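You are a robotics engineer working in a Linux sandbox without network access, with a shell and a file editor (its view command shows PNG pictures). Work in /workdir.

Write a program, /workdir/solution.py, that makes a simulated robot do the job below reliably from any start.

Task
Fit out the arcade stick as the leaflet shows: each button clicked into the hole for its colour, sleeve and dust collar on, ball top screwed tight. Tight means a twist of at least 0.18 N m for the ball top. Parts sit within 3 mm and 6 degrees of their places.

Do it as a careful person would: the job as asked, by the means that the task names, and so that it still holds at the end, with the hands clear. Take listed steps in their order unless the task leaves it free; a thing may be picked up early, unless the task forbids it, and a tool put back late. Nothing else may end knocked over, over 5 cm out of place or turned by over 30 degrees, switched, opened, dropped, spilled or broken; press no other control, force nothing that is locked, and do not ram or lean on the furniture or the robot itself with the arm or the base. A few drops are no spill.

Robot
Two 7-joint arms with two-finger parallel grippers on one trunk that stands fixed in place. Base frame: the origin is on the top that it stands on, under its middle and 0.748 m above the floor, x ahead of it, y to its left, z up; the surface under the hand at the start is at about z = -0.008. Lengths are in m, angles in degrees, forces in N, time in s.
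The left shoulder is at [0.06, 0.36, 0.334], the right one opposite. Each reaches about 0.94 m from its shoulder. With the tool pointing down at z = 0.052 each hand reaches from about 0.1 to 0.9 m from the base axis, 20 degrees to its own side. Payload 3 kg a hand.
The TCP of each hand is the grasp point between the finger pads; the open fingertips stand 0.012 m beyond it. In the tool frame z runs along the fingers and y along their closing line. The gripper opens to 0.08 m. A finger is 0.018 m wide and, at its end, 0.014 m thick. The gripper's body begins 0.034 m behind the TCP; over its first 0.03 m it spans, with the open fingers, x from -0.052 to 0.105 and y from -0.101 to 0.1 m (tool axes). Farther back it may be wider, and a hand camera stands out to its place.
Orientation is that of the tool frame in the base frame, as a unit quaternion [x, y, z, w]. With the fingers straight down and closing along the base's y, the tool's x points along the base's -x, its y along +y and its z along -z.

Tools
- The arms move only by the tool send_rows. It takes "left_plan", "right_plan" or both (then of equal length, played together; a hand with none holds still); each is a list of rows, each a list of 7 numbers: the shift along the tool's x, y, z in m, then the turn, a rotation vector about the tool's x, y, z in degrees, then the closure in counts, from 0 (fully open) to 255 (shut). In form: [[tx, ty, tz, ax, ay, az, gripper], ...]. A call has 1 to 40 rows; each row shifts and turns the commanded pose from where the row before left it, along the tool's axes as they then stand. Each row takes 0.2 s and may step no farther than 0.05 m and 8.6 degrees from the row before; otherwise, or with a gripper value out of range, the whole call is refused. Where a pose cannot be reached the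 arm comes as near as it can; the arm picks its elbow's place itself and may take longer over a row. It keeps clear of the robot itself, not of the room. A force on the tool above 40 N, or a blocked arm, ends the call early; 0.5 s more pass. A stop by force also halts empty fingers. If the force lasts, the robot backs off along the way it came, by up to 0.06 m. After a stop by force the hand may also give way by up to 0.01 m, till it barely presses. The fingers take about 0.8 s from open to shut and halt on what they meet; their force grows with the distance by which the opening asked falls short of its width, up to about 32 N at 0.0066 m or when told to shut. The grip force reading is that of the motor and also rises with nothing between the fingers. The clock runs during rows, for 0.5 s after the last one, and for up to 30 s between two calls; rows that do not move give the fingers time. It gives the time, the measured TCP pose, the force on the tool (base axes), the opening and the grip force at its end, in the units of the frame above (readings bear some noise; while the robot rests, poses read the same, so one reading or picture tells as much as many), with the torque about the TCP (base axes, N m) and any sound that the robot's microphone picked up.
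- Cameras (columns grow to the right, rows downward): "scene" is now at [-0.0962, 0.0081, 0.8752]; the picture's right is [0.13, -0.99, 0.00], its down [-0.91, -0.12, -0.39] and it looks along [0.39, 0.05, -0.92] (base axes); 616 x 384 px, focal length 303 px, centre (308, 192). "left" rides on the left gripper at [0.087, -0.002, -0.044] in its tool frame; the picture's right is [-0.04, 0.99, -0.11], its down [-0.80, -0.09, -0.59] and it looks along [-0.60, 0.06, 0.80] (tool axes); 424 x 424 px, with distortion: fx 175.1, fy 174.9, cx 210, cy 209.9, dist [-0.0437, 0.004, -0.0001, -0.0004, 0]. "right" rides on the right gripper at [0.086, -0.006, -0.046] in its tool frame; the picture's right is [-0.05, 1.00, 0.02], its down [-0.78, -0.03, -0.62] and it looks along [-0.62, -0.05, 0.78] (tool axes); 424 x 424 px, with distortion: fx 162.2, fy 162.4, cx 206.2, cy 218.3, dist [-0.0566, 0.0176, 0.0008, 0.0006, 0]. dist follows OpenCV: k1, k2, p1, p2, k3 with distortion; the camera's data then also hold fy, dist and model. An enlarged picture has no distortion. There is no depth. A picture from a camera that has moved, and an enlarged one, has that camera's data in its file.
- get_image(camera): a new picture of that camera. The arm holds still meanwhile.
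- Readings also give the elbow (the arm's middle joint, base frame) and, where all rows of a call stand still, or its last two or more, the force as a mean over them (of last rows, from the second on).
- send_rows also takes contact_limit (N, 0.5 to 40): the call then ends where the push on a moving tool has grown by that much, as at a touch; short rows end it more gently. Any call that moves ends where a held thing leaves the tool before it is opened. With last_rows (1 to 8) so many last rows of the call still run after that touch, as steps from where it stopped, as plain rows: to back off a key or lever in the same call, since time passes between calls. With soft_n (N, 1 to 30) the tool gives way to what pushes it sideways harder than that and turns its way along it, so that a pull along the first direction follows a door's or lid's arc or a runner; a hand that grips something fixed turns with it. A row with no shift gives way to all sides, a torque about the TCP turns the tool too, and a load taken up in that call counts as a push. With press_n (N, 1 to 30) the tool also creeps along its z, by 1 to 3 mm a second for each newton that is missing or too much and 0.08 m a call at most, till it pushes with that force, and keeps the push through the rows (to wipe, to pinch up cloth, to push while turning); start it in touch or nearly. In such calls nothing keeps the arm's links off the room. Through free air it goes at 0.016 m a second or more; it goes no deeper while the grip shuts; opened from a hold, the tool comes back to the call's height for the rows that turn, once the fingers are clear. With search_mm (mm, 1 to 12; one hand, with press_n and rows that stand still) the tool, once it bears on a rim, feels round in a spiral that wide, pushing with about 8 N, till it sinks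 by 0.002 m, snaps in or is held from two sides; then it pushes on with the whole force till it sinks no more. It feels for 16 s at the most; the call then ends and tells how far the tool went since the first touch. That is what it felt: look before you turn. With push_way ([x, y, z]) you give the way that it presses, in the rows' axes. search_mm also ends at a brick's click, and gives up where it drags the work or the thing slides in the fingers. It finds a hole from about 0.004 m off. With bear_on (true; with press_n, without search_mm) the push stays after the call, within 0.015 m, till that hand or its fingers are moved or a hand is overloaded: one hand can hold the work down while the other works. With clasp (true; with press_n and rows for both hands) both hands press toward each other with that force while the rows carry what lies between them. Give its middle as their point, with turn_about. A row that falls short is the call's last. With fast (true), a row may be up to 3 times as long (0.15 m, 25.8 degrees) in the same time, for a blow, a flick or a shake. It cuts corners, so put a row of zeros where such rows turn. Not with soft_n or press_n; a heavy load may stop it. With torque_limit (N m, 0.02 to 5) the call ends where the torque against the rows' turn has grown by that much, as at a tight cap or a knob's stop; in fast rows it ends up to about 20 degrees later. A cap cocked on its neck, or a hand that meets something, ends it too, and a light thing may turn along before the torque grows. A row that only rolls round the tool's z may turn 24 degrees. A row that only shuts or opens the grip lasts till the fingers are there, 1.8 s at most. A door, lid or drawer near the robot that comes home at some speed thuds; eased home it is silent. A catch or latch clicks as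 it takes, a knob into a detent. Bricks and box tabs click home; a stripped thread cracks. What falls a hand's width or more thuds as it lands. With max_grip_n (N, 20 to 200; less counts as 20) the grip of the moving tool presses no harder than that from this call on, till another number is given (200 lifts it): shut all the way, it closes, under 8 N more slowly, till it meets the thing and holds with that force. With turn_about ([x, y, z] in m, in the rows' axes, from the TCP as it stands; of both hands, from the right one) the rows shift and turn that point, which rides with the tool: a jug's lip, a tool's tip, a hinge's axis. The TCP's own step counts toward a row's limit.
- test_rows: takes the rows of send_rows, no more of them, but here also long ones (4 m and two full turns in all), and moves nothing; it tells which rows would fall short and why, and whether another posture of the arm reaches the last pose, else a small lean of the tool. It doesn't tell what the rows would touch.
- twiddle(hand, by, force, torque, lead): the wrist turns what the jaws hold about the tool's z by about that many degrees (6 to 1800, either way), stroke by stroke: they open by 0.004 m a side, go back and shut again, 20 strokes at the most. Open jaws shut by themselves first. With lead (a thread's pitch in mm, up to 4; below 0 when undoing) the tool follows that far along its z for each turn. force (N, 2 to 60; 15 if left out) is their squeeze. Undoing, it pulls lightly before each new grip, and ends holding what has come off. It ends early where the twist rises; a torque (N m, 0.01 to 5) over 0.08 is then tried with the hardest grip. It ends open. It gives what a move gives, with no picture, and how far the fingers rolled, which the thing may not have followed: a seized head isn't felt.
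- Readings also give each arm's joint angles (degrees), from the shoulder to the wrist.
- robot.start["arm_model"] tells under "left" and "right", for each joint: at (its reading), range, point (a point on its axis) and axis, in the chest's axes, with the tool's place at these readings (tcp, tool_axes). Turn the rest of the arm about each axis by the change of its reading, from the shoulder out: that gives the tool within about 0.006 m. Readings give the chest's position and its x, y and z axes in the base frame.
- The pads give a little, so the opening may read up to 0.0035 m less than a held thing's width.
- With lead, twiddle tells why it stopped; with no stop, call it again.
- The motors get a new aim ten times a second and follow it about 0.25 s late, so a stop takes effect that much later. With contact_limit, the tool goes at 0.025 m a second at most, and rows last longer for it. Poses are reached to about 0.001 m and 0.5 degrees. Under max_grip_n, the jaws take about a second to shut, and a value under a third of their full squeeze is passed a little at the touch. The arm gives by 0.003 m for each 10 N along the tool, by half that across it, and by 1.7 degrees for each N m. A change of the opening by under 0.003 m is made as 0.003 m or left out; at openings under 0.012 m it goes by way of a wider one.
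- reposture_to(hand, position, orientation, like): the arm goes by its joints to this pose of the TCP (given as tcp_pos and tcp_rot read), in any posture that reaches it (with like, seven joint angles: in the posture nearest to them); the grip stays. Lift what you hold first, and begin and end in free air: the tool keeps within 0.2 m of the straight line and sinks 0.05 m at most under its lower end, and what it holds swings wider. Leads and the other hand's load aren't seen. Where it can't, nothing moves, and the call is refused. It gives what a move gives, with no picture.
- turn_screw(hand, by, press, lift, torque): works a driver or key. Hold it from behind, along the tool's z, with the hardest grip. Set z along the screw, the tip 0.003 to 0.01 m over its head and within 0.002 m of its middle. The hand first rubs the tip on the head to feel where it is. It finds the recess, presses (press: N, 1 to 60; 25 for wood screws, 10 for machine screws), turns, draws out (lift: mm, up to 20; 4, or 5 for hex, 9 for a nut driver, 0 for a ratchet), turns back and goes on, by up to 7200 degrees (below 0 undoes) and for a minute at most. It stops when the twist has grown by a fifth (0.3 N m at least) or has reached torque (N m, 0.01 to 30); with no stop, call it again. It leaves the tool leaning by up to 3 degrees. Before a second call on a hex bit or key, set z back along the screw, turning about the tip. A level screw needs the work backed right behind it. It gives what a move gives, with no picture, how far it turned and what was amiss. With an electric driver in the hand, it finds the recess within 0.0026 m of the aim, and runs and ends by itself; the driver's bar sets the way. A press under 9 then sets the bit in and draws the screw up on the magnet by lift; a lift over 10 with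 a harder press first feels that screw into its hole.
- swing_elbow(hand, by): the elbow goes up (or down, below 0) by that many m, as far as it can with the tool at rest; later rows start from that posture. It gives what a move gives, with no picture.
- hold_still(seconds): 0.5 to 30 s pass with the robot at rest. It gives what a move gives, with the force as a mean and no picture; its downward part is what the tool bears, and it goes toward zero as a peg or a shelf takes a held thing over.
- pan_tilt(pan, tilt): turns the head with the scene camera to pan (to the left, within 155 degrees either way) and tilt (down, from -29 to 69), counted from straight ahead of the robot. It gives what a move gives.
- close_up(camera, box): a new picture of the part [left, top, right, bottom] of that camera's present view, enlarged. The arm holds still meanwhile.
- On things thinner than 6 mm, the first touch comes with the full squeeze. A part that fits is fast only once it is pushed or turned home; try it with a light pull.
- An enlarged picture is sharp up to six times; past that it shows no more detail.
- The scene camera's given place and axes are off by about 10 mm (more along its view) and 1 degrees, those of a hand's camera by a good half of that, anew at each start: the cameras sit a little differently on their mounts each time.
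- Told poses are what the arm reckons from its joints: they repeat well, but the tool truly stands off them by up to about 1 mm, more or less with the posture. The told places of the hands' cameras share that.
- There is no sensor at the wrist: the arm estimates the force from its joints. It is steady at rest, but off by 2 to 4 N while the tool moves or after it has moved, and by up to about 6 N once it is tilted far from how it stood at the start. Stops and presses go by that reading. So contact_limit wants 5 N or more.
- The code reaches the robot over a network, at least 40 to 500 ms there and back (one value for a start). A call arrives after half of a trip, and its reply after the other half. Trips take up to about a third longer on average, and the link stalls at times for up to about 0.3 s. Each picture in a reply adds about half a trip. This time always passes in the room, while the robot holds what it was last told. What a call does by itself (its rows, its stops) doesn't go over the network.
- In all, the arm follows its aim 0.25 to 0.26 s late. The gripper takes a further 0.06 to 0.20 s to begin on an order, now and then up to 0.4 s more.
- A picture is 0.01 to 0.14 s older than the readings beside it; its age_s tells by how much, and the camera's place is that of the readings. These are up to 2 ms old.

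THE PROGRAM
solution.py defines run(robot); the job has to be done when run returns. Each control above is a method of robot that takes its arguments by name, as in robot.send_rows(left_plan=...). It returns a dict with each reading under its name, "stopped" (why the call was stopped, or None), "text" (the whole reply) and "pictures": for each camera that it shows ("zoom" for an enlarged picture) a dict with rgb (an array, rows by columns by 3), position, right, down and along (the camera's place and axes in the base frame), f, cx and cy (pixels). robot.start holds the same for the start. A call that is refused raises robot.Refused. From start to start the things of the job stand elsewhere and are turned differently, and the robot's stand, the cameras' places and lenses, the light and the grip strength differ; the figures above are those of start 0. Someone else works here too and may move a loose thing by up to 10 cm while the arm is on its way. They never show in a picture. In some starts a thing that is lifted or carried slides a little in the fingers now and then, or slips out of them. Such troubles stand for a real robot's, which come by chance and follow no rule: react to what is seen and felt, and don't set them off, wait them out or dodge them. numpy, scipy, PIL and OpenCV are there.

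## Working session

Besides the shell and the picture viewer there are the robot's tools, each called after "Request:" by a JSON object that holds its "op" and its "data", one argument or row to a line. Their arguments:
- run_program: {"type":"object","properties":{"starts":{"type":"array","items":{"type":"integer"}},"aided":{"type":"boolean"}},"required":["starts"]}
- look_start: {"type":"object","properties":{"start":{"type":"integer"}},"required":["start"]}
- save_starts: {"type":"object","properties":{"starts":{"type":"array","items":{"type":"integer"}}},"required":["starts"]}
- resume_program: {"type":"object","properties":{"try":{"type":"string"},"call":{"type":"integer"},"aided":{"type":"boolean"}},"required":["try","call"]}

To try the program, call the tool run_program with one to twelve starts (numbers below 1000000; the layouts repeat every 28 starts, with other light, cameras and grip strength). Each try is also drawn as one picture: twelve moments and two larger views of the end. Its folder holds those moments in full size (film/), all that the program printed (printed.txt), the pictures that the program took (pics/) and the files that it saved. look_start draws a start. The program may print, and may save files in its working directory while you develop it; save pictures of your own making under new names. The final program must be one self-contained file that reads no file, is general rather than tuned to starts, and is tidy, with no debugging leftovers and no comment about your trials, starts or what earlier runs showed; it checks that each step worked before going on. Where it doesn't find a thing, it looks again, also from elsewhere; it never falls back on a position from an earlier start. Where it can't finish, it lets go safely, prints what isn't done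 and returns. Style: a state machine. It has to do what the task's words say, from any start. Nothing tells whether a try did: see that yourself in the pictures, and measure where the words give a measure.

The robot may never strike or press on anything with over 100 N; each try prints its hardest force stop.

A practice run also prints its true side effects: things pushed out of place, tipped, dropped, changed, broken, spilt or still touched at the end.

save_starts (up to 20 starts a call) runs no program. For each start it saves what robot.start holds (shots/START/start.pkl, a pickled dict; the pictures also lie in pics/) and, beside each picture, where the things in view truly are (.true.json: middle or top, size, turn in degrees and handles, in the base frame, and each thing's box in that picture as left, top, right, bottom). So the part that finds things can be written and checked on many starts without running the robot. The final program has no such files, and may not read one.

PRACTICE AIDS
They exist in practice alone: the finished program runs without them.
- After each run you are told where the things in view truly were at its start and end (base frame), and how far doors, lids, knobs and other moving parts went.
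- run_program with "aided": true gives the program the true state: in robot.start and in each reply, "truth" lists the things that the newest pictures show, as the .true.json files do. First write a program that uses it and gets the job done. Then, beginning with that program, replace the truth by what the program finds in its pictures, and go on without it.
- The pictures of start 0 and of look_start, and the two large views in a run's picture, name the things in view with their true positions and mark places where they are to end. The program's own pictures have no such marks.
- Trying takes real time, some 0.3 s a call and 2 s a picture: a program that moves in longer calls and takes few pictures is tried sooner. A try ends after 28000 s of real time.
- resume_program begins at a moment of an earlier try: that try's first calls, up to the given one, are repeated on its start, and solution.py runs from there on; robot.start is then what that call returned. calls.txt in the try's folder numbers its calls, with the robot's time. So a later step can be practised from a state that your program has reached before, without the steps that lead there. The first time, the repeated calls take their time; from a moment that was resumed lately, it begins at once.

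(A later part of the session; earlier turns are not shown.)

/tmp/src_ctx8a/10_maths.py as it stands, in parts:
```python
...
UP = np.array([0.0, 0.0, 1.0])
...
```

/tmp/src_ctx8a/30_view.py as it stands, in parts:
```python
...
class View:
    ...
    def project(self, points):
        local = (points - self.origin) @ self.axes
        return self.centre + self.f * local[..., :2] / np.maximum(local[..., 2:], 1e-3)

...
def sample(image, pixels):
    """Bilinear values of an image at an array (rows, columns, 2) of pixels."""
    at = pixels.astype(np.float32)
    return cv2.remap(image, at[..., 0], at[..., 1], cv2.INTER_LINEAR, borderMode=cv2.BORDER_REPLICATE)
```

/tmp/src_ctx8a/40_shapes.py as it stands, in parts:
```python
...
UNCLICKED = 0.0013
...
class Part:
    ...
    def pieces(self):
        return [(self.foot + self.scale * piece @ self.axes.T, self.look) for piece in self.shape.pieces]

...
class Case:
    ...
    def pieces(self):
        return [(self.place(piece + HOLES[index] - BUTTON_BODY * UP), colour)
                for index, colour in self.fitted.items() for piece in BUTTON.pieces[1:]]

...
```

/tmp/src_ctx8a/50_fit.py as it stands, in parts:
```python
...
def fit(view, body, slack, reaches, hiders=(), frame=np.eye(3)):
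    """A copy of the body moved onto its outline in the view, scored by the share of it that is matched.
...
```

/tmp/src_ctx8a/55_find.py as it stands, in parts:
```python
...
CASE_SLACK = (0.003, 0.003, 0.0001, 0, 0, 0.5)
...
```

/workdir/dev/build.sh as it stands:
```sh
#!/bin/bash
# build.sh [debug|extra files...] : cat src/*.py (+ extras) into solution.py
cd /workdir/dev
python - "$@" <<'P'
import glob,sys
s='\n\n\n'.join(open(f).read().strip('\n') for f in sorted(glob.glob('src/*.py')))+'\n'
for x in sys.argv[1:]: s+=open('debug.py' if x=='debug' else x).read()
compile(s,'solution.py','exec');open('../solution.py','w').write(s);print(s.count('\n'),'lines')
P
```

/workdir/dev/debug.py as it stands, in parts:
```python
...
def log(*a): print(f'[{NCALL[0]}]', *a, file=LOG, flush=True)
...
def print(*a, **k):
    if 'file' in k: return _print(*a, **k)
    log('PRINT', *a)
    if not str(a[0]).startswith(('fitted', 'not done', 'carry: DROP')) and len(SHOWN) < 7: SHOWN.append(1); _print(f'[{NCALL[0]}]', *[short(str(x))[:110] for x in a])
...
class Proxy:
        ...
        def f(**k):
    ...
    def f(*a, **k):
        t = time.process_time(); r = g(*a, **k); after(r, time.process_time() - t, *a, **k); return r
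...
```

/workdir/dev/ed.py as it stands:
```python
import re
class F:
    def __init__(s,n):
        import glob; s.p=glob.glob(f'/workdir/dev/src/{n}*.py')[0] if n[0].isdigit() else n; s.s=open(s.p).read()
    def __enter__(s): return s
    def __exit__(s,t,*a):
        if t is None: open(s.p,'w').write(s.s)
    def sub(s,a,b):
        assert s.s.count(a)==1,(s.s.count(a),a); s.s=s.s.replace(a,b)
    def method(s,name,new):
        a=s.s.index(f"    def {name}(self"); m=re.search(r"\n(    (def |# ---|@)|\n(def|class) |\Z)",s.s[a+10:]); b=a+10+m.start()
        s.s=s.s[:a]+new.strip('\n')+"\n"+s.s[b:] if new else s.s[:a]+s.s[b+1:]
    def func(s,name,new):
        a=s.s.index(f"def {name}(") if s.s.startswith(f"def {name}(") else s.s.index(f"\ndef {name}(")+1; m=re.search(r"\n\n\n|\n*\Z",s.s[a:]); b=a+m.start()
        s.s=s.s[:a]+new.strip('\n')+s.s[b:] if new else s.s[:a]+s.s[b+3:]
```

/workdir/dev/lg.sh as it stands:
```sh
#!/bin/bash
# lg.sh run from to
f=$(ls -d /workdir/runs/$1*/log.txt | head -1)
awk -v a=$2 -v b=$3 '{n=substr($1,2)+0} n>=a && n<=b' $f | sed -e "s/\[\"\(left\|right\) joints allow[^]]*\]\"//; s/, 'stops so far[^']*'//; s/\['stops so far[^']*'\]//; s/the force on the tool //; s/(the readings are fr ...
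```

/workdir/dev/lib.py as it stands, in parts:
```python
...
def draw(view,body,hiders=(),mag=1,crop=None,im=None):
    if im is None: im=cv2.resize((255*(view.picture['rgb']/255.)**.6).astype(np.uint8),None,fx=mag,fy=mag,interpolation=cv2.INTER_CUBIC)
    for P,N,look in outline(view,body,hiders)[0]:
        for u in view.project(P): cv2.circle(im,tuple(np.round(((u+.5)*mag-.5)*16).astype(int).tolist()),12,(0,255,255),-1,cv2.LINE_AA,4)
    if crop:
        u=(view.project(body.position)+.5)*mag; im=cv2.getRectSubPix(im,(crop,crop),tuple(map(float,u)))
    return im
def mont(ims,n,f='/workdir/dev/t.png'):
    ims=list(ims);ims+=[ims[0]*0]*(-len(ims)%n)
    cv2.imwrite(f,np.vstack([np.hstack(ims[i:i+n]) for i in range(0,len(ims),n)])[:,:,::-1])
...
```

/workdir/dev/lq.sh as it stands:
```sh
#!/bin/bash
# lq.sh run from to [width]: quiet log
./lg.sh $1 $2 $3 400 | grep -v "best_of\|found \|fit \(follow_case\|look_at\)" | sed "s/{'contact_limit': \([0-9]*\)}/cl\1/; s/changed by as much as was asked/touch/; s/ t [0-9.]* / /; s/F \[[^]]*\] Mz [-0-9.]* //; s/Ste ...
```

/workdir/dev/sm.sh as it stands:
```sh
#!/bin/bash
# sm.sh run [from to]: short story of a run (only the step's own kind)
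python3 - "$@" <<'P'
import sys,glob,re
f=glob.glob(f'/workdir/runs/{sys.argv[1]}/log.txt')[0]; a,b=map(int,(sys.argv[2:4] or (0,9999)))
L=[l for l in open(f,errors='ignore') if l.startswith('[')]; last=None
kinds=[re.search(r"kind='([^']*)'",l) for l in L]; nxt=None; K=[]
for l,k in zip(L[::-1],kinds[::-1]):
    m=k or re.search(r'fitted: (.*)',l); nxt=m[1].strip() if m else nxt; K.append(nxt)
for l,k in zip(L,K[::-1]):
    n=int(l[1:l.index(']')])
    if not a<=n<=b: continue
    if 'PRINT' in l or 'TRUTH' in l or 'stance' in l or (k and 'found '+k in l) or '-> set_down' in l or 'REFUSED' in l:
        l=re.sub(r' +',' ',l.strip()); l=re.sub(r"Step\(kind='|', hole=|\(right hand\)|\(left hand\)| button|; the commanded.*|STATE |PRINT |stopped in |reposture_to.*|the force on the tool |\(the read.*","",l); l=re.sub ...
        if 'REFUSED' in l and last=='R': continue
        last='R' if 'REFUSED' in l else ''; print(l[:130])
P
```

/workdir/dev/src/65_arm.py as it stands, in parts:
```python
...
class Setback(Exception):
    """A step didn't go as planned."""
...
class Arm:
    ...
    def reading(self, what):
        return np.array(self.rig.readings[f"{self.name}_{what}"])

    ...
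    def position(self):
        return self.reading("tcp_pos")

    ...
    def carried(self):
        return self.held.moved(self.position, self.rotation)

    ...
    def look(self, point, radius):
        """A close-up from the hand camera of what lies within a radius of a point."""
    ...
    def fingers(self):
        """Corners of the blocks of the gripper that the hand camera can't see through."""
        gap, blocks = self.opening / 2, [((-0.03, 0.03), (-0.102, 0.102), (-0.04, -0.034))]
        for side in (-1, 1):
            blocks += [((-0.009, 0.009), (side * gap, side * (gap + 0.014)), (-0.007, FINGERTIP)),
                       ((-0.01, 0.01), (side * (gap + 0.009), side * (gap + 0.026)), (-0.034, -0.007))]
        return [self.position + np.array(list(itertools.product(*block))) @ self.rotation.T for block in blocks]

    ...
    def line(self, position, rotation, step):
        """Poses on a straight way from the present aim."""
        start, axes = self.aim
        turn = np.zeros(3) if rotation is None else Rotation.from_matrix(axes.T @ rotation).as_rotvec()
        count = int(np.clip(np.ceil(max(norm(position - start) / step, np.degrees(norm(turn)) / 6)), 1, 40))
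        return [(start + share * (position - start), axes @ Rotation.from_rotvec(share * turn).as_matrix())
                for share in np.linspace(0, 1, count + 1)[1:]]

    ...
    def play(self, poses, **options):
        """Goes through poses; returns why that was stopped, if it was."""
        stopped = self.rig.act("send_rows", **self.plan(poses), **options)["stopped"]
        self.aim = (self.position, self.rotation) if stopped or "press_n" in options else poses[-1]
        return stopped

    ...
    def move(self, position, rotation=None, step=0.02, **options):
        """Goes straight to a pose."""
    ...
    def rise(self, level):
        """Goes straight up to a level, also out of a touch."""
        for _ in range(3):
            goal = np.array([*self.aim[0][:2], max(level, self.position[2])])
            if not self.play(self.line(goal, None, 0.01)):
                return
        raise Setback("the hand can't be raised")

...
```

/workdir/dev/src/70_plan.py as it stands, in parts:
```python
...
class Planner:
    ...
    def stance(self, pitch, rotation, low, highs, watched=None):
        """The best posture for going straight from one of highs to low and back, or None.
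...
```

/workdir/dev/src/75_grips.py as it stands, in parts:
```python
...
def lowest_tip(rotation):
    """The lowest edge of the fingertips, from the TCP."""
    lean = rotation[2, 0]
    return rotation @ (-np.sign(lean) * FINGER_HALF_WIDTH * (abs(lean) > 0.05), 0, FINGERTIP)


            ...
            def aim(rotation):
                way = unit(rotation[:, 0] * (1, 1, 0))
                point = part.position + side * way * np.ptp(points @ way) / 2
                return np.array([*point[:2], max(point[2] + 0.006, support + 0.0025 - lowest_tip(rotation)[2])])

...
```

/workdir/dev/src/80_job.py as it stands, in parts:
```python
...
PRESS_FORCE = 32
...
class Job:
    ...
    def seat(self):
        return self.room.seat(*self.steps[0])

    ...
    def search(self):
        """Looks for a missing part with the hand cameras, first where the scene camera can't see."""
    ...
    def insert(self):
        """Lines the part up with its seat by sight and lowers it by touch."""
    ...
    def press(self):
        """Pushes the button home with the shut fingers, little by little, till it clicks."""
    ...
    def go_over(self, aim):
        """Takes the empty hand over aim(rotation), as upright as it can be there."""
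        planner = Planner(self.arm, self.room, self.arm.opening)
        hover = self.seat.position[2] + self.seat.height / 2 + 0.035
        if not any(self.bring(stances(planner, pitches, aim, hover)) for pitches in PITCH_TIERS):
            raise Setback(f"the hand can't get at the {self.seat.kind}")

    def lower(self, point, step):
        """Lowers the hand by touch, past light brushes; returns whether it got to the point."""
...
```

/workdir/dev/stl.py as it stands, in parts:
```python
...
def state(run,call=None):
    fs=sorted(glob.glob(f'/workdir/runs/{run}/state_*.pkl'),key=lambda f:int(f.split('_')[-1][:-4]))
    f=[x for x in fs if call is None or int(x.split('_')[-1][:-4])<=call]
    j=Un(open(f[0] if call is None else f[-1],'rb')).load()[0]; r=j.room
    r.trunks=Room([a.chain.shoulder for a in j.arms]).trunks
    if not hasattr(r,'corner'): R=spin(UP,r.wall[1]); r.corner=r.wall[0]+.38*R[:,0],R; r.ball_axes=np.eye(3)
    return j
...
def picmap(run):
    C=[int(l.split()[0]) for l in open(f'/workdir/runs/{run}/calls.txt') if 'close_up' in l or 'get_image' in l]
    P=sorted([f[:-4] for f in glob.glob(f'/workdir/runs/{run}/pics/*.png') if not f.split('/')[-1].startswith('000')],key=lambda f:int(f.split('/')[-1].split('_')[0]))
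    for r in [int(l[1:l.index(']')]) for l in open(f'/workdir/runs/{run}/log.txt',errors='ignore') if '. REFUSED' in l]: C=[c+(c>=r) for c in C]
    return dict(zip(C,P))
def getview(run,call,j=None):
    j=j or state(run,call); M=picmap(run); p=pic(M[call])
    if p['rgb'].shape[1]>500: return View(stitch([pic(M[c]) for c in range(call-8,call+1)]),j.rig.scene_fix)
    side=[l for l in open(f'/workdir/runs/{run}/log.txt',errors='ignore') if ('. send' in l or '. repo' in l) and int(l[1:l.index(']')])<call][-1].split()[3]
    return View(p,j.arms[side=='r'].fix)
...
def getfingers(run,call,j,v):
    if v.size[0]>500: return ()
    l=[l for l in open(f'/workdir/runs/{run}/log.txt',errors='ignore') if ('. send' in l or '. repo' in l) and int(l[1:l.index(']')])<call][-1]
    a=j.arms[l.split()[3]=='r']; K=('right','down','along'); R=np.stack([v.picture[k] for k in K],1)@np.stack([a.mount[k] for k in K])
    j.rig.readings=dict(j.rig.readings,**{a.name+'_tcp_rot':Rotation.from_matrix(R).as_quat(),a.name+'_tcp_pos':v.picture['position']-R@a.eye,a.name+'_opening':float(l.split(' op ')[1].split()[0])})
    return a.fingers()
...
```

Request:
{"op": "resume_program", "data": {
  "try": "043_start18",
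  "call": 226,
  "aided": true
}}

```text
start 18: the program ran to its end; ended at 654 s after 240 calls; force stops 8, the hardest at 44 N; side effects: the hand isn't clear of as button2; picture: runs/044_start18/film.png
truly, at the start (base frame, m): arcade stick case middle [0.307, 0.049, 0.04], turned -92.0 degrees; dust collar middle [0.544, -0.071, 0.002], turned 46.0 degrees; red arcade button middle [0.403, -0.173, 0.01], turned 132.0 degrees; blue arcade button middle [0.258, 0.304, 0.01], turned -147.0 degrees; green arcade button middle [0.378, 0.258, 0.01], turned 50.0 degrees; yellow arcade button middle [0.279, -0.2, 0.01], turned -103.0 degrees; green arcade button middle [0.154, 0.04, 0.01], turned 175.0 degrees; yellow arcade button middle [0.349, -0.256, 0.01], turned -160.0 degrees; red arcade button middle [0.44, 0.063, 0.01], turned -6.0 degrees; blue arcade button middle [0.435, -0.095, 0.01], turned -54.0 degrees; ball top middle [0.099, 0.183, 0.013], turned 36.0 degrees; arcade stick leaflet middle [0.597, 0.224, 0.123], turned -92.0 degrees; dust filter middle [0.42, -0.32, 0.0], turned -93.0 degrees; white fan middle [0.445, -0.412, 0.004], turned -130.0 degrees; dust filter middle [0.333, -0.322, 0.0], turned -86.0 degrees; white fan middle [0.337, -0.404, 0.004], turned -87.0 degrees
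truly, at the end (base frame, m): arcade stick case middle [0.306, 0.049, 0.04], turned -93.0 degrees; dust collar middle [0.544, -0.071, 0.002], turned 46.0 degrees; red arcade button middle [0.403, -0.173, 0.01], turned 132.0 degrees; blue arcade button middle [0.278, -0.064, 0.043], turned -122.0 degrees; green arcade button middle [0.335, -0.033, 0.043], turned 23.0 degrees; yellow arcade button middle [0.279, -0.2, 0.01], turned -103.0 degrees; green arcade button middle [0.154, 0.04, 0.01], turned 175.0 degrees; yellow arcade button middle [0.322, -0.072, 0.043], turned -160.0 degrees; red arcade button middle [0.325, 0.05, 0.043], turned 83.0 degrees; blue arcade button middle [0.337, 0.009, 0.043], turned -134.0 degrees; ball top middle [0.099, 0.183, 0.013], turned 36.0 degrees; dust filter middle [0.333, -0.322, 0.0], turned -86.0 degrees; dust filter middle [0.251, -0.327, 0.0], turned -83.0 degrees; dust filter middle [0.42, -0.32, 0.0], turned -93.0 degrees; white fan middle [0.337, -0.404, 0.004], turned -87.0 degrees; white fan middle [0.227, -0.417, 0.004], turned -112.0 degrees
a 5.4/2 5.2/13 4.1/16 snap | -0.8 -0.7/-3 -0.7/-12 0.3/-16 1.4/-15 2.8/-16 0.024 
a 4.1/1 4.0/10 4.0/14 4.0/24 3.9/28 3.9/36 4.0/10>44 | -0.8 -0.8/-1 -0.7/-10 0.4/-13 2.0/-15 4.3/-16 0.024 
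[282] press: row 5 : passed its limit at 40 N 
a 4.0/6 4.0/10 3.9/16 3.9/17 3.9/22 3.9/27 3.9/32 3.9/35 3.9/2>41 | -0.7 -0.6/-4 -0.6/-10 -0.3/-15 0.9/-15 2.3/-16 3.3/-16 0.024 
a 4.0/8 4.0/11 3.9/16 3.9/20 3.9/27 3.9/29 3.9/34 3.9/36 3.9/6>44 | -0.8 -0.7/-3 -0.7/-9 -0.2/-14 0.6/-15 1.9/-16 3.7/-16 0.024 
b 1.0/2 1.0/8 1.0/13 0.9/19 0.9/25 0.9/28 -0.1/30 -1.1/33 -1.1/0>41 | -0.8 -0.7/-4 -0.7/-10 -0.6/-14 0.6/-15 2.0/-16 3.9/-17 0.024 
a 4.0/4 4.0/7 4.0/13 3.9/18 3.9/24 3.9/27 3.8/33 4.1/1>41 | -0.9 -0.8/-2 -0.8/-8 -0.8/-11 0.9/-14 2.3/-15 0.024 
a 4.2/12 4.2/16 4.1/19 4.1/20 4.1/23 4.1/26 4.1/32 4.1/35 4.1/14>41 | -0.8 -0.7/-2 -0.7/-8 -0.6/-13 0.5/-13 1.6/-14 4.2/-15 0.024 
b 1.2/19 1.2/22 1.2/24 1.1/27 0.7/29 -0.4/29 -0.9/32 -0.9/35 -0.9/-1>44 | -0.9 -0.9/-2 -0.9/-8 -0.9/-11 0.9/-13 2.1/-14 3.8/-15 0.024 
left Step(kind='blue button', hole=7) real 451 s cpu 9
```

```bash
cd /workdir/dev; cat > /tmp/e.py <<'E'
import sys; sys.path.insert(0,'/workdir/dev')
from ed import F
with F('40') as f:
    f.sub('UNCLICKED = 0.0013\n','PLUNGER_WIDTH = 0.024\nPLUNGER_MIDDLE = 0.0234\nUNCLICKED = 0.0013\n')
with F('65') as f:
    f.sub('''    def set_opening(self, opening):''','''    def ease_off(self):
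        """Takes away the hand's downward push."""
        self.play(self.line(np.array([*self.aim[0][:2], self.position[2]]), None, 0.002))

    def tug(self):
        """Whether what the fingers hold stays put under a light pull."""
        self.ease_off()
        rest = self.aim[0]
        self.play(self.line(rest + 0.003 * UP, None, 0.0008))
        fast = self.position[2] < rest[2] + 0.0015
        self.play(self.line(rest, None, 0.001))
        return fast

    def set_opening(self, opening):''')
with F('80') as f:
    f.method('press','''    def press(self):
        """Pushes the button home, little by little, till it clicks.

        The fingers hold its plunger by friction alone, so that they give way when it strikes the plate.
        """
        arm, seat, self.fasten = self.arm, self.seat, self.press
        plunger = seat.foot + UP * (seat.scale * PLUNGER_MIDDLE + UNCLICKED)
        arm.set_opening(seat.scale * PLUNGER_WIDTH + 0.008)
        self.go_over(lambda rotation: plunger - lowest_tip(rotation))
        arm.move(self.stance.low + 0.007 * UP, self.stance.rotation, step=0.005, contact_limit=10)
        if not self.lower(self.stance.low, 0.0015):
            raise Setback("the hand met something on its way down to the button")
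        unloaded, push = arm.reading("contact_force")[2], 0
        arm.set_opening(0)
        while not self.rig.heard_snap and push < PRESS_FORCE and arm.aim[0][2] > self.stance.low[2] - 0.016:
            stopped = arm.play(arm.line(arm.aim[0] - 0.0015 * UP, None, 0.0006))
            push = PRESS_FORCE if stopped else arm.reading("contact_force")[2] - unloaded
        arm.ease_off()
        home = self.rig.heard_snap or arm.tug()
        arm.set_opening(self.stance.opening)
        arm.rise(self.stance.high[2])
        if not home:
            self.fasten = None
            raise Setback("the button didn't click")
        return self.tick_off
''')
    f.sub('''            level, rest = arm.position[2], np.array([*arm.aim[0][:2], arm.position[2]])
            arm.play(arm.line(rest + 0.003 * UP, None, 0.0008))
            caught = arm.position[2] < level + 0.0015
            arm.play(arm.line(rest, None, 0.001))
            if caught:
''','''            if arm.tug():
''')
E
python /tmp/e.py; ./lq.sh 043_start6 76 96 150; ./sm.sh 043_start3 205 240
```

```text
[76] . send r 7 [291.3 221.3 99.5] op 0.0297 
[76] -> carry cpu 0.0
[77] fit check_grip blue button [292.1 220.7 89.6] tilt 0.1 s 0.90 err [ 0.1 -1.3 0.6] truetilt 0 moved [ 0.4 -0.8 -0.7]
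[77] fit check_grip blue button [291.9 220.1 90. ] tilt 1.3 s 0.90 err [-0.1 -1.9 1. ] truetilt 0 moved [ 1. -0.8 -1.1]
[78] . send r 15 [322.8 -74.3 99.5] op 0.0297 
[79] . send r 1 [323.2 -73.8 95.9] op 0.0297 
[80] -> insert cpu 0.3
[80] stance 'blue button', hole=3) right cost 2.6 pitch 0 yaw 70 [323.4 -73.9 62.2]
[82] PRINT insert: the case isn't where it was
[83] . send r 2 [323.2 -73.9 95.9] op 0.0297 
[84] . send r 1 [323.6 -74. 99. ] op 0.0297 
[84] -> carry cpu 0.0
[85] fit check_grip blue button [323.6 -74.7 89.7] tilt 0.4 s 0.89 err [-0.4 -1.7 0.7] truetilt 0 moved [ 0.3 0.6 -0.7]
[85] fit check_grip blue button [323.4 -75.2 90.1] tilt 1.4 s 0.90 err [-0.6 -2.2 1.1] truetilt 0 moved [ 0.8 0.6 -1. ]
[86] . send r 1 [324.1 -73.8 94.9] op 0.0297 
[87] -> insert cpu 0.3
[87] stance 'blue button', hole=3) right cost 2.6 pitch 0 yaw 70 [324.1 -73.8 62.2]
[89] fit check_grip blue button [324.3 -74.9 85.6] tilt 0.4 s 0.92 err [-0.7 -1.9 0.6] truetilt 0 moved [ 0.3 -0.3 0. ]
[89] fit check_grip blue button [324.2 -75.1 85.8] tilt 1.5 s 0.91 err [-0.8 -2.1 0.8] truetilt 0 moved [ 0.6 -0.3 -0.1]
[90] . send r 5 cl10 [323.4 -74.6 72.1] op 0.0297 
[91] fit check_grip blue button [323.7 -76. 62.7] tilt 0.4 s 0.89 err [-0.3 -2. 0.7] truetilt 0 moved [ 0.3 -0.2 0.1]
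[91] fit check_grip blue button [323.6 -76.3 63. ] tilt 1.3 s 0.90 err [-0.4 -2.3 1. ] truetilt 0 moved [ 0.6 -0.2 -0.2]
[92] . send r 1 cl10 [323.4 -74.5 68.2] op 0.0297 
[93] . send r 6 cl6 [323.6 -75.4 65.8] op 0.0297 row 5 : touch 
[94] . send r 3 cl6 [323.7 -75.1 62.9] op 0.0297 
[95] . send r 2 [323.8 -75.2 62.9] op 0.0377 
[96] . send r 4 [324. -73.6 94.7] op 0.0377 
[96] -> check_seat cpu 0.1
[206] fitted: red
[207] stance blue7) left cost 3.8 pitch 0 yaw 165 [160 -23 20]
[212] found blue [161 -23 9. ] tilt 0.0 s 0.87 err [ 0.3 -0.1 1. ] truetilt 0
[216] grasp: the fingers didn't get the blue
[231] found blue [ 137 -102 8.3] tilt 0.0 s 0.90 err [-0.2 -0.8 0.3] truetilt 0
```

```bash
cd /workdir/dev; grep "fit look_at_case" ../runs/043_start6/log.txt | awk '{printf "%s %s; ", $1, $6}'; echo; grep -h "fit look_at_case" ../runs/0{34,35,39,43}_*/log.txt | awk '{print int($6*20)/20}' | sort -n | uniq -c | tr '\n' ';'; cat > t_x.py <<'E'
from stl import *
run='043_start6'; j=state(run,80); I=[]
for c in (81,82,88):
    v=getview(run,c,j); I.append(draw(v,j.room.case,getfingers(run,c,j,v)))
mont(I,3)
E
python t_x.py
```

```text
[81] 0.51; [88] 0.56; [124] 0.75; [159] 0.74; [169] 0.76; [208] 0.76; [240] 0.81; [277] 0.78; [311] 0.90; [350] 0.85; [390] 0.95; [416] 0.94; [444] 0.95; [459] 0.97; 
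      1 0.5;      1 0.55;      1 0.6;      1 0.65;     16 0.7;     30 0.75;     55 0.8;     72 0.85;     80 0.9;     56 0.95;     10 1;
```

View /workdir/dev/t.png

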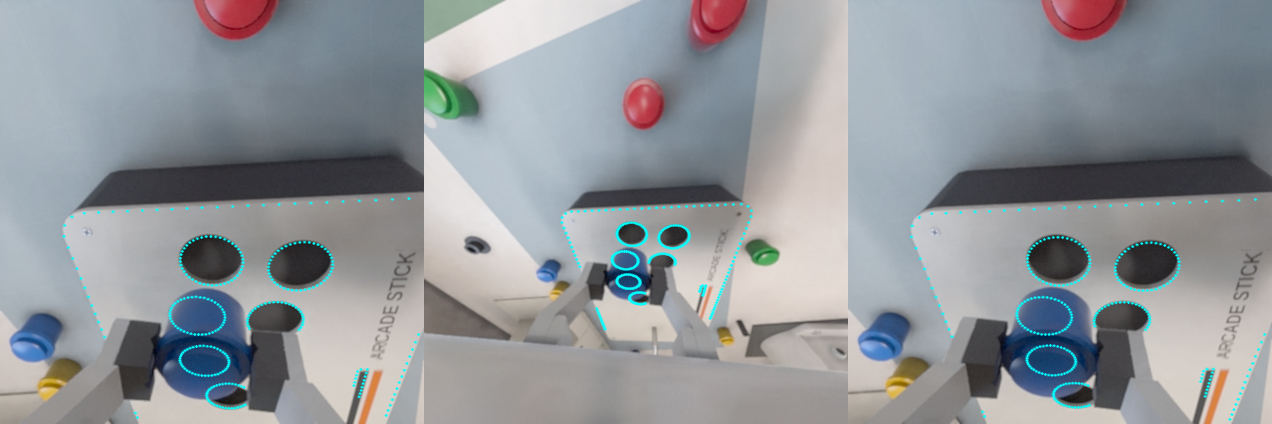

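```bash
cd /workdir/dev; cat > /tmp/e.py <<'E'
import sys; sys.path.insert(0,'/workdir/dev')
from ed import F
with F('80') as f:
    f.sub('''        seen = fit(arm.look(point, 0.085), case, CASE_SLACK, (0.005, 0.002, 0.001), arm.fingers())
''','''        hiders = arm.fingers() + [points for points, _ in (arm.carried().pieces() if arm.held else [])]
        seen = fit(arm.look(point, 0.085), case, CASE_SLACK, (0.005, 0.002, 0.001), hiders)
''')
    f.sub('case.fitted, arm.fingers()), view)','case.fitted, hiders), view)')
E
python /tmp/e.py; cat > t_x.py <<'E'
from stl import *
run='043_start6'; j=state(run,80); I=[]
for c in (81,88):
    v=getview(run,c,j); H=getfingers(run,c,j,v); H2=H+[p for p,_ in j.arm.carried().pieces()]
    for h in (H,H2):
        s=fit(v,j.room.case,CASE_SLACK,(.005,.002,.001),h); print(s.score,(s.position-j.room.case.position)*1e3)
E
python t_x.py; grep ADJUST ../runs/043_start6/log.txt | cut -c1-420; ./build.sh debug
```

```text
0.5147540983606558 [ 0.3378 -0.9234  0.0301]
0.7202072538860104 [ 0.0053 -0.8438  0.0357]
0.5540983606557377 [-0.5003 -1.1462  0.037 ]
0.8469387755102041 [-1.1916 -1.0377  0.0577]
[66] ADJUST [('s', 1.0), ('l', 1.0), ('l', 1.0), ('l', 0.9), ('l', 1.0), ('l', 1.0), ('l', 1.0), ('l', 0.95), ('r', 1.0), ('r', 1.0), ('r', 0.94), ('r', 0.95), ('r', 0.98), ('r', 1.0), ('r', 0.83)] rms 0.42 k 0.9532 [326.7  36.7  44.4] ([0.327, 0.036, 0.037], [0.275, 0.167, 0.08], [-0.003, 0.077]) table -3.3 {'left': (array([ 5.9, -2.5, -1. ]), array([-0.7, -0.8,  0.3])), 'right': (array([-0.7,  0.1, -9.6]), array([-
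2249 lines
```

Request:
{"op": "run_program", "data": {
  "starts": [8,9,11,12,13,22],
  "aided": true
}}

```text
start 8: the program ran to its end; ended at 870 s after 591 calls; force stops 0; side effects: none; picture: runs/045_start8/film.png
truly, at the start (base frame, m): arcade stick case middle [0.294, 0.173, 0.033], turned -89.0 degrees; shaft sleeve middle [0.483, 0.101, 0.004], turned 87.0 degrees; dust collar middle [0.498, -0.021, -0.004], turned -119.0 degrees; green arcade button middle [0.418, 0.144, 0.005], turned 32.0 degrees; red arcade button middle [0.103, 0.185, 0.005], turned 158.0 degrees; yellow arcade button middle [0.386, -0.06, 0.005], turned -133.0 degrees; blue arcade button middle [0.071, -0.06, 0.005], turned 34.0 degrees; yellow arcade button middle [0.311, -0.165, 0.005], turned -169.0 degrees; blue arcade button middle [0.285, 0.372, 0.005], turned -88.0 degrees; green arcade button middle [0.403, -0.139, 0.005], turned 149.0 degrees; red arcade button middle [0.035, 0.167, 0.005], turned -27.0 degrees; ball top middle [0.193, -0.063, 0.007], turned 28.0 degrees; arcade stick leaflet middle [0.61, 0.242, 0.116], turned -93.0 degrees; dust filter middle [0.424, -0.29, -0.005], turned -132.0 degrees; white fan middle [0.472, -0.365, -0.002], turned -69.0 degrees
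truly, at the end (base frame, m): arcade stick case middle [0.293, 0.173, 0.033], turned -88.0 degrees; shaft sleeve middle [0.291, 0.261, 0.054], turned 88.0 degrees; dust collar middle [0.291, 0.262, 0.046], turned -114.0 degrees; green arcade button middle [0.285, 0.101, 0.036], turned 73.0 degrees; red arcade button middle [0.326, 0.137, 0.036], turned 132.0 degrees; yellow arcade button middle [0.328, 0.097, 0.036], turned -127.0 degrees; blue arcade button middle [0.318, 0.059, 0.036], turned 34.0 degrees; yellow arcade button middle [0.27, 0.18, 0.036], turned -52.0 degrees; blue arcade button middle [0.284, 0.141, 0.036], turned -83.0 degrees; green arcade button middle [0.312, 0.176, 0.036], turned -171.0 degrees; red arcade button middle [0.275, 0.063, 0.036], turned 11.0 degrees; ball top middle [0.291, 0.261, 0.083], turned 72.0 degrees
truly, parts that move: second window sash turns from 0 (shut) to 80 (open) degrees: 0 at the start, 0 to 0 on the way, 0 at the end
[66] grasp: the fingers didn't get the blue button
[173] grasp: row 5 : the held thing left the tool
left [] real 746 s cpu 72

start 9: the program ran to its end; ended at 887 s after 534 calls; force stops 0; side effects: none; picture: runs/045_start9/film.png
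truly, at the start (base frame, m): arcade stick case middle [0.317, 0.138, 0.033], turned -98.0 degrees; dust collar middle [0.458, 0.042, -0.002], turned 61.0 degrees; yellow arcade button middle [0.41, -0.131, 0.006], turned 75.0 degrees; blue arcade button middle [0.358, -0.145, 0.006], turned 66.0 degrees; green arcade button middle [0.373, 0.355, 0.006], turned -11.0 degrees; red arcade button middle [0.139, 0.203, 0.006], turned 176.0 degrees; green arcade button middle [0.249, -0.055, 0.006], turned 49.0 degrees; red arcade button middle [0.496, -0.032, 0.006], turned 93.0 degrees; yellow arcade button middle [0.445, 0.13, 0.006], turned -159.0 degrees; blue arcade button middle [0.138, 0.135, 0.006], turned -37.0 degrees; ball top middle [0.124, 0.055, 0.008], turned -7.0 degrees; arcade stick leaflet middle [0.618, 0.258, 0.12], turned -99.0 degrees; dust filter middle [0.378, -0.253, -0.004], turned -79.0 degrees; white fan middle [0.417, -0.353, 0.0], turned -107.0 degrees; dust filter middle [0.292, -0.246, -0.004], turned -124.0 degrees
truly, at the end (base frame, m): arcade stick case middle [0.317, 0.138, 0.033], turned -98.0 degrees; shaft sleeve middle [0.33, 0.222, 0.053], turned -9.0 degrees; dust collar middle [0.33, 0.222, 0.046], turned 45.0 degrees; yellow arcade button middle [0.298, 0.071, 0.036], turned 151.0 degrees; blue arcade button middle [0.282, 0.037, 0.036], turned 52.0 degrees; green arcade button middle [0.337, 0.061, 0.036], turned -47.0 degrees; red arcade button middle [0.303, 0.109, 0.036], turned 96.0 degrees; green arcade button middle [0.296, 0.148, 0.036], turned 95.0 degrees; red arcade button middle [0.321, 0.026, 0.036], turned 98.0 degrees; yellow arcade button middle [0.336, 0.138, 0.036], turned -56.0 degrees; blue arcade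 button middle [0.343, 0.099, 0.036], turned -82.0 degrees; ball top middle [0.33, 0.222, 0.081], turned -28.0 degrees; second window sash middle [0.841, -0.213, 0.742], turned to 0.0 degrees (shut 0.0, open 80.0)
truly, parts that move: second window sash turns from 0 (shut) to 80 (open) degrees: 0 at the start, 0 to 0 on the way, 0 at the end
left [] real 725 s cpu 53

start 11: the program ran to its end; ended at 813 s after 546 calls; force stops 0; side effects: none; picture: runs/045_start11/film.png
truly, at the start (base frame, m): arcade stick case middle [0.264, 0.149, 0.037], turned 173.0 degrees; shaft sleeve middle [0.204, 0.312, 0.007], turned 104.0 degrees; dust collar middle [0.354, -0.035, -0.001], turned -176.0 degrees; red arcade button middle [0.171, -0.064, 0.008], turned 121.0 degrees; blue arcade button middle [0.162, -0.17, 0.008], turned 148.0 degrees; green arcade button middle [0.326, 0.283, 0.008], turned 114.0 degrees; yellow arcade button middle [0.518, -0.024, 0.008], turned 33.0 degrees; green arcade button middle [0.23, -0.154, 0.008], turned -72.0 degrees; yellow arcade button middle [0.29, 0.376, 0.008], turned -75.0 degrees; red arcade button middle [0.276, -0.081, 0.008], turned 95.0 degrees; blue arcade button middle [0.35, -0.148, 0.008], turned -171.0 degrees; ball top middle [0.515, -0.129, 0.01], turned -127.0 degrees; arcade stick leaflet middle [0.623, 0.258, 0.118], turned -87.0 degrees; dust filter middle [0.387, -0.248, -0.003], turned -72.0 degrees; white fan middle [0.416, -0.354, 0.002], turned -110.0 degrees; speed knob middle [0.421, -0.438, 0.002], turned 85.0 degrees
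truly, at the end (base frame, m): arcade stick case middle [0.264, 0.149, 0.037], turned 173.0 degrees; shaft sleeve middle [0.354, 0.138, 0.058], turned 99.0 degrees; dust collar middle [0.354, 0.138, 0.05], turned -176.0 degrees; red arcade button middle [0.264, 0.129, 0.04], turned -170.0 degrees; blue arcade button middle [0.155, 0.184, 0.04], turned 69.0 degrees; green arcade button middle [0.182, 0.126, 0.04], turned -172.0 degrees; yellow arcade button middle [0.145, 0.142, 0.04], turned 40.0 degrees; green arcade button middle [0.274, 0.171, 0.04], turned -153.0 degrees; yellow arcade button middle [0.233, 0.163, 0.04], turned -80.0 degrees; red arcade button middle [0.193, 0.168, 0.04], turned 3.0 degrees; blue arcade button middle [0.223, 0.121, 0.04], turned -147.0 degrees; ball top middle [0.354, 0.138, 0.088], turned -145.0 degrees
truly, parts that move: second window sash turns from 0 (shut) to 80 (open) degrees: 0 at the start, 0 to 0 on the way, 0 at the end
left [] real 691 s cpu 55

start 12: the program ran to its end; ended at 1025 s after 564 calls; force stops 0; side effects: none; picture: runs/045_start12/film.png
truly, at the start (base frame, m): arcade stick case middle [0.3, 0.02, 0.035], turned -4.0 degrees; shaft sleeve middle [0.419, 0.187, 0.005], turned -16.0 degrees; dust collar middle [0.309, -0.14, -0.003], turned 155.0 degrees; blue arcade button middle [0.083, -0.148, 0.006], turned -89.0 degrees; green arcade button middle [0.422, 0.309, 0.006], turned 140.0 degrees; yellow arcade button middle [0.071, -0.076, 0.006], turned 101.0 degrees; red arcade button middle [0.327, 0.262, 0.006], turned -27.0 degrees; yellow arcade button middle [0.045, 0.222, 0.006], turned 1.0 degrees; red arcade button middle [0.327, -0.245, 0.006], turned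 97.0 degrees; blue arcade button middle [0.445, -0.163, 0.006], turned -99.0 degrees; green arcade button middle [0.255, -0.144, 0.006], turned 152.0 degrees; ball top middle [0.387, -0.151, 0.008], turned 124.0 degrees; arcade stick leaflet middle [0.601, 0.192, 0.123], turned -89.0 degrees; dust filter middle [0.38, -0.3, -0.005], turned -85.0 degrees; speed knob middle [0.466, -0.432, 0.0], turned 67.0 degrees; white fan middle [0.383, -0.387, -0.001], turned -93.0 degrees
truly, at the end (base frame, m): arcade stick case middle [0.3, 0.021, 0.035], turned -5.0 degrees; shaft sleeve middle [0.207, 0.028, 0.057], turned -12.0 degrees; dust collar middle [0.208, 0.028, 0.049], turned 169.0 degrees; blue arcade button middle [0.374, 0.004, 0.038], turned -48.0 degrees; green arcade button middle [0.341, 0.051, 0.038], turned 109.0 degrees; yellow arcade button middle [0.383, 0.048, 0.038], turned 101.0 degrees; red arcade button middle [0.422, 0.033, 0.038], turned -26.0 degrees; yellow arcade button middle [0.29, -0.003, 0.038], turned -49.0 degrees; red arcade button middle [0.332, 0.008, 0.038], turned 137.0 degrees; blue arcade button middle [0.299, 0.041, 0.038], turned -61.0 degrees; green arcade button middle [0.413, -0.01, 0.038], turned -140.0 degrees; ball top middle [0.207, 0.028, 0.088], turned -176.0 degrees; second window sash middle [0.852, -0.232, 0.741], turned to 0.0 degrees (shut 0.0, open 80.0)
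truly, parts that move: second window sash turns from 0 (shut) to 80 (open) degrees: 0 at the start, 0 to 0 on the way, 0 at the end
[399] grasp: the fingers didn't get the sleeve
left [] real 815 s cpu 59

start 13: the program ran to its end; ended at 941 s after 547 calls; force stops 0; side effects: none; picture: runs/045_start13/film.png
truly, at the start (base frame, m): arcade stick case middle [0.224, 0.05, 0.034], turned 100.0 degrees; dust collar middle [0.453, -0.182, -0.003], turned -153.0 degrees; red arcade button middle [0.315, 0.342, 0.005], turned -26.0 degrees; blue arcade button middle [0.518, -0.219, 0.005], turned -126.0 degrees; green arcade button middle [0.429, 0.2, 0.005], turned -95.0 degrees; yellow arcade button middle [0.285, 0.266, 0.005], turned 91.0 degrees; green arcade button middle [0.326, -0.225, 0.005], turned -42.0 degrees; yellow arcade button middle [0.39, -0.033, 0.005], turned -39.0 degrees; red arcade button middle [0.39, -0.225, 0.005], turned -29.0 degrees; blue arcade button middle [0.263, -0.168, 0.005], turned 105.0 degrees; ball top middle [0.42, 0.053, 0.008], turned 167.0 degrees; arcade stick leaflet middle [0.622, 0.14, 0.119], turned -90.0 degrees
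truly, at the end (base frame, m): arcade stick case middle [0.224, 0.05, 0.034], turned 100.0 degrees; shaft sleeve middle [0.239, -0.037, 0.054], turned -53.0 degrees; dust collar middle [0.239, -0.038, 0.047], turned -158.0 degrees; red arcade button middle [0.205, 0.045, 0.036], turned -6.0 degrees; blue arcade button middle [0.186, 0.081, 0.036], turned -35.0 degrees; green arcade button middle [0.179, 0.121, 0.036], turned -157.0 degrees; yellow arcade button middle [0.183, 0.161, 0.036], turned 99.0 degrees; green arcade button middle [0.248, 0.047, 0.036], turned 3.0 degrees; yellow arcade button middle [0.228, 0.084, 0.036], turned -2.0 degrees; red arcade button middle [0.222, 0.123, 0.036], turned -4.0 degrees; blue arcade button middle [0.226, 0.163, 0.036], turned 157.0 degrees; ball top middle [0.239, -0.037, 0.084], turned 164.0 degrees; second window handle middle [0.775, -0.177, 0.528], turned to 0.0 degrees (shut 0.0, open 90.0); second window sash middle [0.841, -0.286, 0.741], turned to 0.0 degrees (shut 0.0, open 80.0)
truly, parts that move: second window sash turns from 0 (shut) to 80 (open) degrees: 0 at the start, 0 to 0 on the way, 0 at the end; second window handle turns from 0 (shut) to 90 (open) degrees: 0 at the start, 0 to 0 on the way, 0 at the end
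[224] carry: stopped : the held thing left the tool
left [] real 756 s cpu 64

start 22: the program ran to its end; ended at 928 s after 597 calls; force stops 0; side effects: none; picture: runs/045_start22/film.png
truly, at the start (base frame, m): arcade stick case middle [0.252, 0.085, 0.035], turned -36.0 degrees; shaft sleeve middle [0.454, -0.27, 0.007], turned -1.0 degrees; dust collar middle [0.133, -0.263, 0.0], turned 83.0 degrees; red arcade button middle [0.386, 0.228, 0.008], turned -115.0 degrees; blue arcade button middle [0.228, -0.176, 0.008], turned 25.0 degrees; green arcade button middle [0.073, 0.176, 0.008], turned -74.0 degrees; yellow arcade button middle [0.49, -0.128, 0.008], turned -133.0 degrees; green arcade button middle [0.228, -0.247, 0.008], turned -137.0 degrees; yellow arcade button middle [0.363, 0.301, 0.008], turned -106.0 degrees; red arcade button middle [0.304, -0.25, 0.008], turned 4.0 degrees; blue arcade button middle [0.446, -0.065, 0.008], turned 81.0 degrees; ball top middle [0.44, -0.001, 0.011], turned 95.0 degrees; arcade stick leaflet middle [0.6, 0.166, 0.119], turned -99.0 degrees; dust filter middle [0.364, -0.349, -0.001], turned -84.0 degrees; dust filter middle [0.278, -0.344, -0.001], turned -100.0 degrees; white fan middle [0.376, -0.43, 0.003], turned -84.0 degrees
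truly, at the end (base frame, m): arcade stick case middle [0.251, 0.086, 0.035], turned -36.0 degrees; shaft sleeve middle [0.185, 0.135, 0.054], turned 15.0 degrees; dust collar middle [0.185, 0.136, 0.048], turned -57.0 degrees; red arcade button middle [0.26, 0.101, 0.037], turned -57.0 degrees; blue arcade button middle [0.297, 0.089, 0.037], turned 76.0 degrees; green arcade button middle [0.233, 0.072, 0.037], turned 26.0 degrees; yellow arcade button middle [0.351, 0.037, 0.037], turned -136.0 degrees; green arcade button middle [0.328, 0.067, 0.037], turned -61.0 degrees; yellow arcade button middle [0.27, 0.06, 0.037], turned 131.0 degrees; red arcade button middle [0.301, 0.038, 0.037], turned 155.0 degrees; blue arcade button middle [0.323, 0.008, 0.037], turned 64.0 degrees; ball top middle [0.184, 0.135, 0.082], turned -89.0 degrees; second window handle middle [0.773, -0.216, 0.532], turned to 0.0 degrees (shut 0.0, open 90.0); second window sash middle [0.833, -0.328, 0.745], turned to 0.0 degrees (shut 0.0, open 80.0)
truly, parts that move: second window sash turns from 0 (shut) to 80 (open) degrees: 0 at the start, 0 to 0 on the way, 0 at the end; second window handle turns from 0 (shut) to 90 (open) degrees: 0 at the start, 0 to 0 on the way, 0 at the end
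[460] grasp: the fingers didn't get the collar
left [] real 790 s cpu 106
```

```bash
cd /workdir/dev; cat > t_snap.py <<'E'
import glob,re,os,sys
Z=lambda l:float(re.search(r' t \S+ \[([^\]]*)\]',l)[1].split()[2]); OP=lambda l:float(l.split(' op ')[1].split()[0]); FZ=lambda l:float(re.search(r'F \[([^\]]*)\]',l)[1].split()[2])
for d in sorted(glob.glob('/workdir/runs/'+sys.argv[1])):
    if not os.path.exists(d+'/log.txt') or os.path.getsize(d+'/log.txt')>2e7: continue
    L=[l for l in open(d+'/log.txt',errors='ignore') if '. send' in l]; o=[]
    for i,b in enumerate(L):
        if 'snap' in b:
            j=i
            while OP(L[j-1])<OP(b)+.004: j-=1
            m=re.search(r'limit at (\d+) N',b); o.append('%.0fN/%.1f'%(FZ(L[i-1]),Z(L[j])-Z(b))+('>'+m[1] if m else '')+('' if OP(b)>.019 else '!op%.3f'%OP(b)))
    print(d[14:],*o)
E
python t_snap.py '045*'; ./sm.sh 045_start8 58 90 | cut -c1-110; ./sm.sh 045_start12 390 425| cut -c1-110; ./sm.sh 045_start22 450 500| cut -c1-110
```

```text
045_start11 23N/2.2 19N/1.0 22N/1.6 23N/1.4 23N/1.4 22N/1.2 22N/1.3 16N/1.0
045_start12 25N/1.3 18N/1.1 20N/1.3 19N/1.3 24N/1.1 16N/1.1 18N/1.1 18N/1.2
045_start13 19N/1.5 22N/3.3 19N/1.3 16N/1.5 17N/1.8 17N/1.5 16N/1.0 10N/1.4
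045_start22 16N/1.3 20N/1.1 9N/1.4 22N/1.4 17N/1.2 21N/1.2 13N/1.3 18N/1.2
045_start8 13N/1.4 21N/1.3 18N/1.3 25N/1.4 14N/1.0 18N/1.4 24N/1.4 21N/1.1
045_start9 18N/1.4 22N/1.0 20N/1.4 17N/1.5 19N/1.0 14N/0.9 19N/1.2 24N/1.2
[62] found blue [284 372 5. ] tilt 0.0 s 0.88 err [-0.2 0.5 0. ] truetilt 0
[66] grasp: the fingers didn't get the blue
[82] found blue [ 71 -62 4.2] tilt 0.0 s 0.86 err [ 0.8 -2.1 -0.8] truetilt 0
[82] found blue [354 384 4.2] tilt 0.0 s 0.85 err [-0.7 2.5 -0.8] truetilt 0
[83] stance blue3) left cost 7.5 pitch -20 yaw 150 [ 71 -62 15]
[88] found blue [ 71 -59 5.3] tilt 0.0 s 0.96 err [0.6 0.1 0.3] truetilt 0
[395] found sleeve [419 186 4. ] tilt 0.0 s 1.00 err [ 0.1 -0.3 -1. ] truetilt 0
[399] grasp: the fingers didn't get the sleeve
[414] found sleeve [376 245 4.3] tilt 0.0 s 0.92 err [ 2.5 1.7 -0.7] truetilt 0
[415] stance sleeveNone) right cost 3.3 pitch 0 yaw 45 [376 245 15]
[420] found sleeve [373 244 4.1] tilt 0.0 s 1.00 err [-0.1 0.6 -0.9] truetilt 0
[451] stance collarNone) left cost 6.0 pitch -21 yaw -130 [ 148 -247 11]
[456] found collar [ 133 -263 0.2] tilt 0.0 s 0.87 err [ 0.4 -0.2 0.2] truetilt 0
[460] grasp: the fingers didn't get the collar
[475] found collar [ 132 -264 0. ] tilt 0.0 s 0.72 err [-0.1 -1.9 0. ] truetilt 0
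[477] stance collarNone) left cost 22 pitch -33 yaw -130 [ 135 -260 14]
[482] found collar [ 133 -263 0.1] tilt 0.0 s 0.88 err [ 0.5 -0.1 0.1] truetilt 0
[492] stance collarNone) left cost 8.9 pitch -33 yaw 90 [184 132 62]
```

View /workdir/runs/045_start22/film.png

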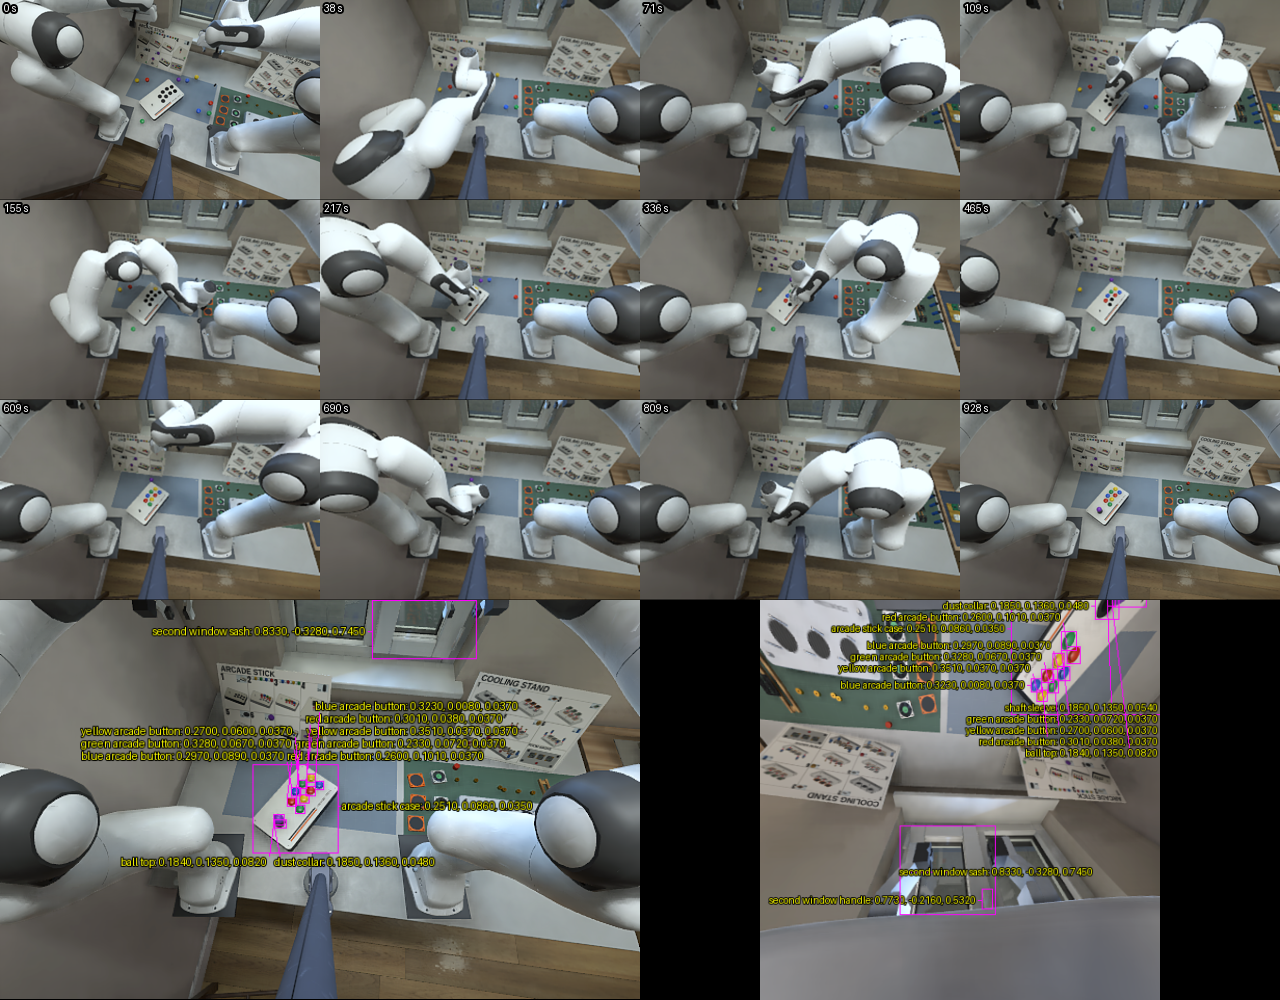

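```bash
cd /workdir/dev; cat > t_leaf.py <<'E'
from stl import *
I=[]
for run in sys.argv[1:]:
    j=state(run); M=picmap(run); c=sorted(M)[9]; v=getview(run,c,j); foot,axes,w=j.room.card
    u,h=np.meshgrid(np.linspace(-.5,.5,620),np.linspace(.718,0,445))
    im=sample(v.picture['rgb'],v.project(foot+w*(u[...,None]*-axes[:,1]+h[...,None]*axes[:,2])))
    im=np.clip(im*235./np.percentile(im,90),0,255).astype(np.uint8); cv2.putText(im,run[4:]+' '+''.join(s.kind[0] for s in j.steps[:8]),(330,28),0,.6,(255,0,0),2); I.append(im)
mont(I,2)
E
python t_leaf.py 045_start22 045_start13 039_start75 045_start9
```

```text
(no output)
```

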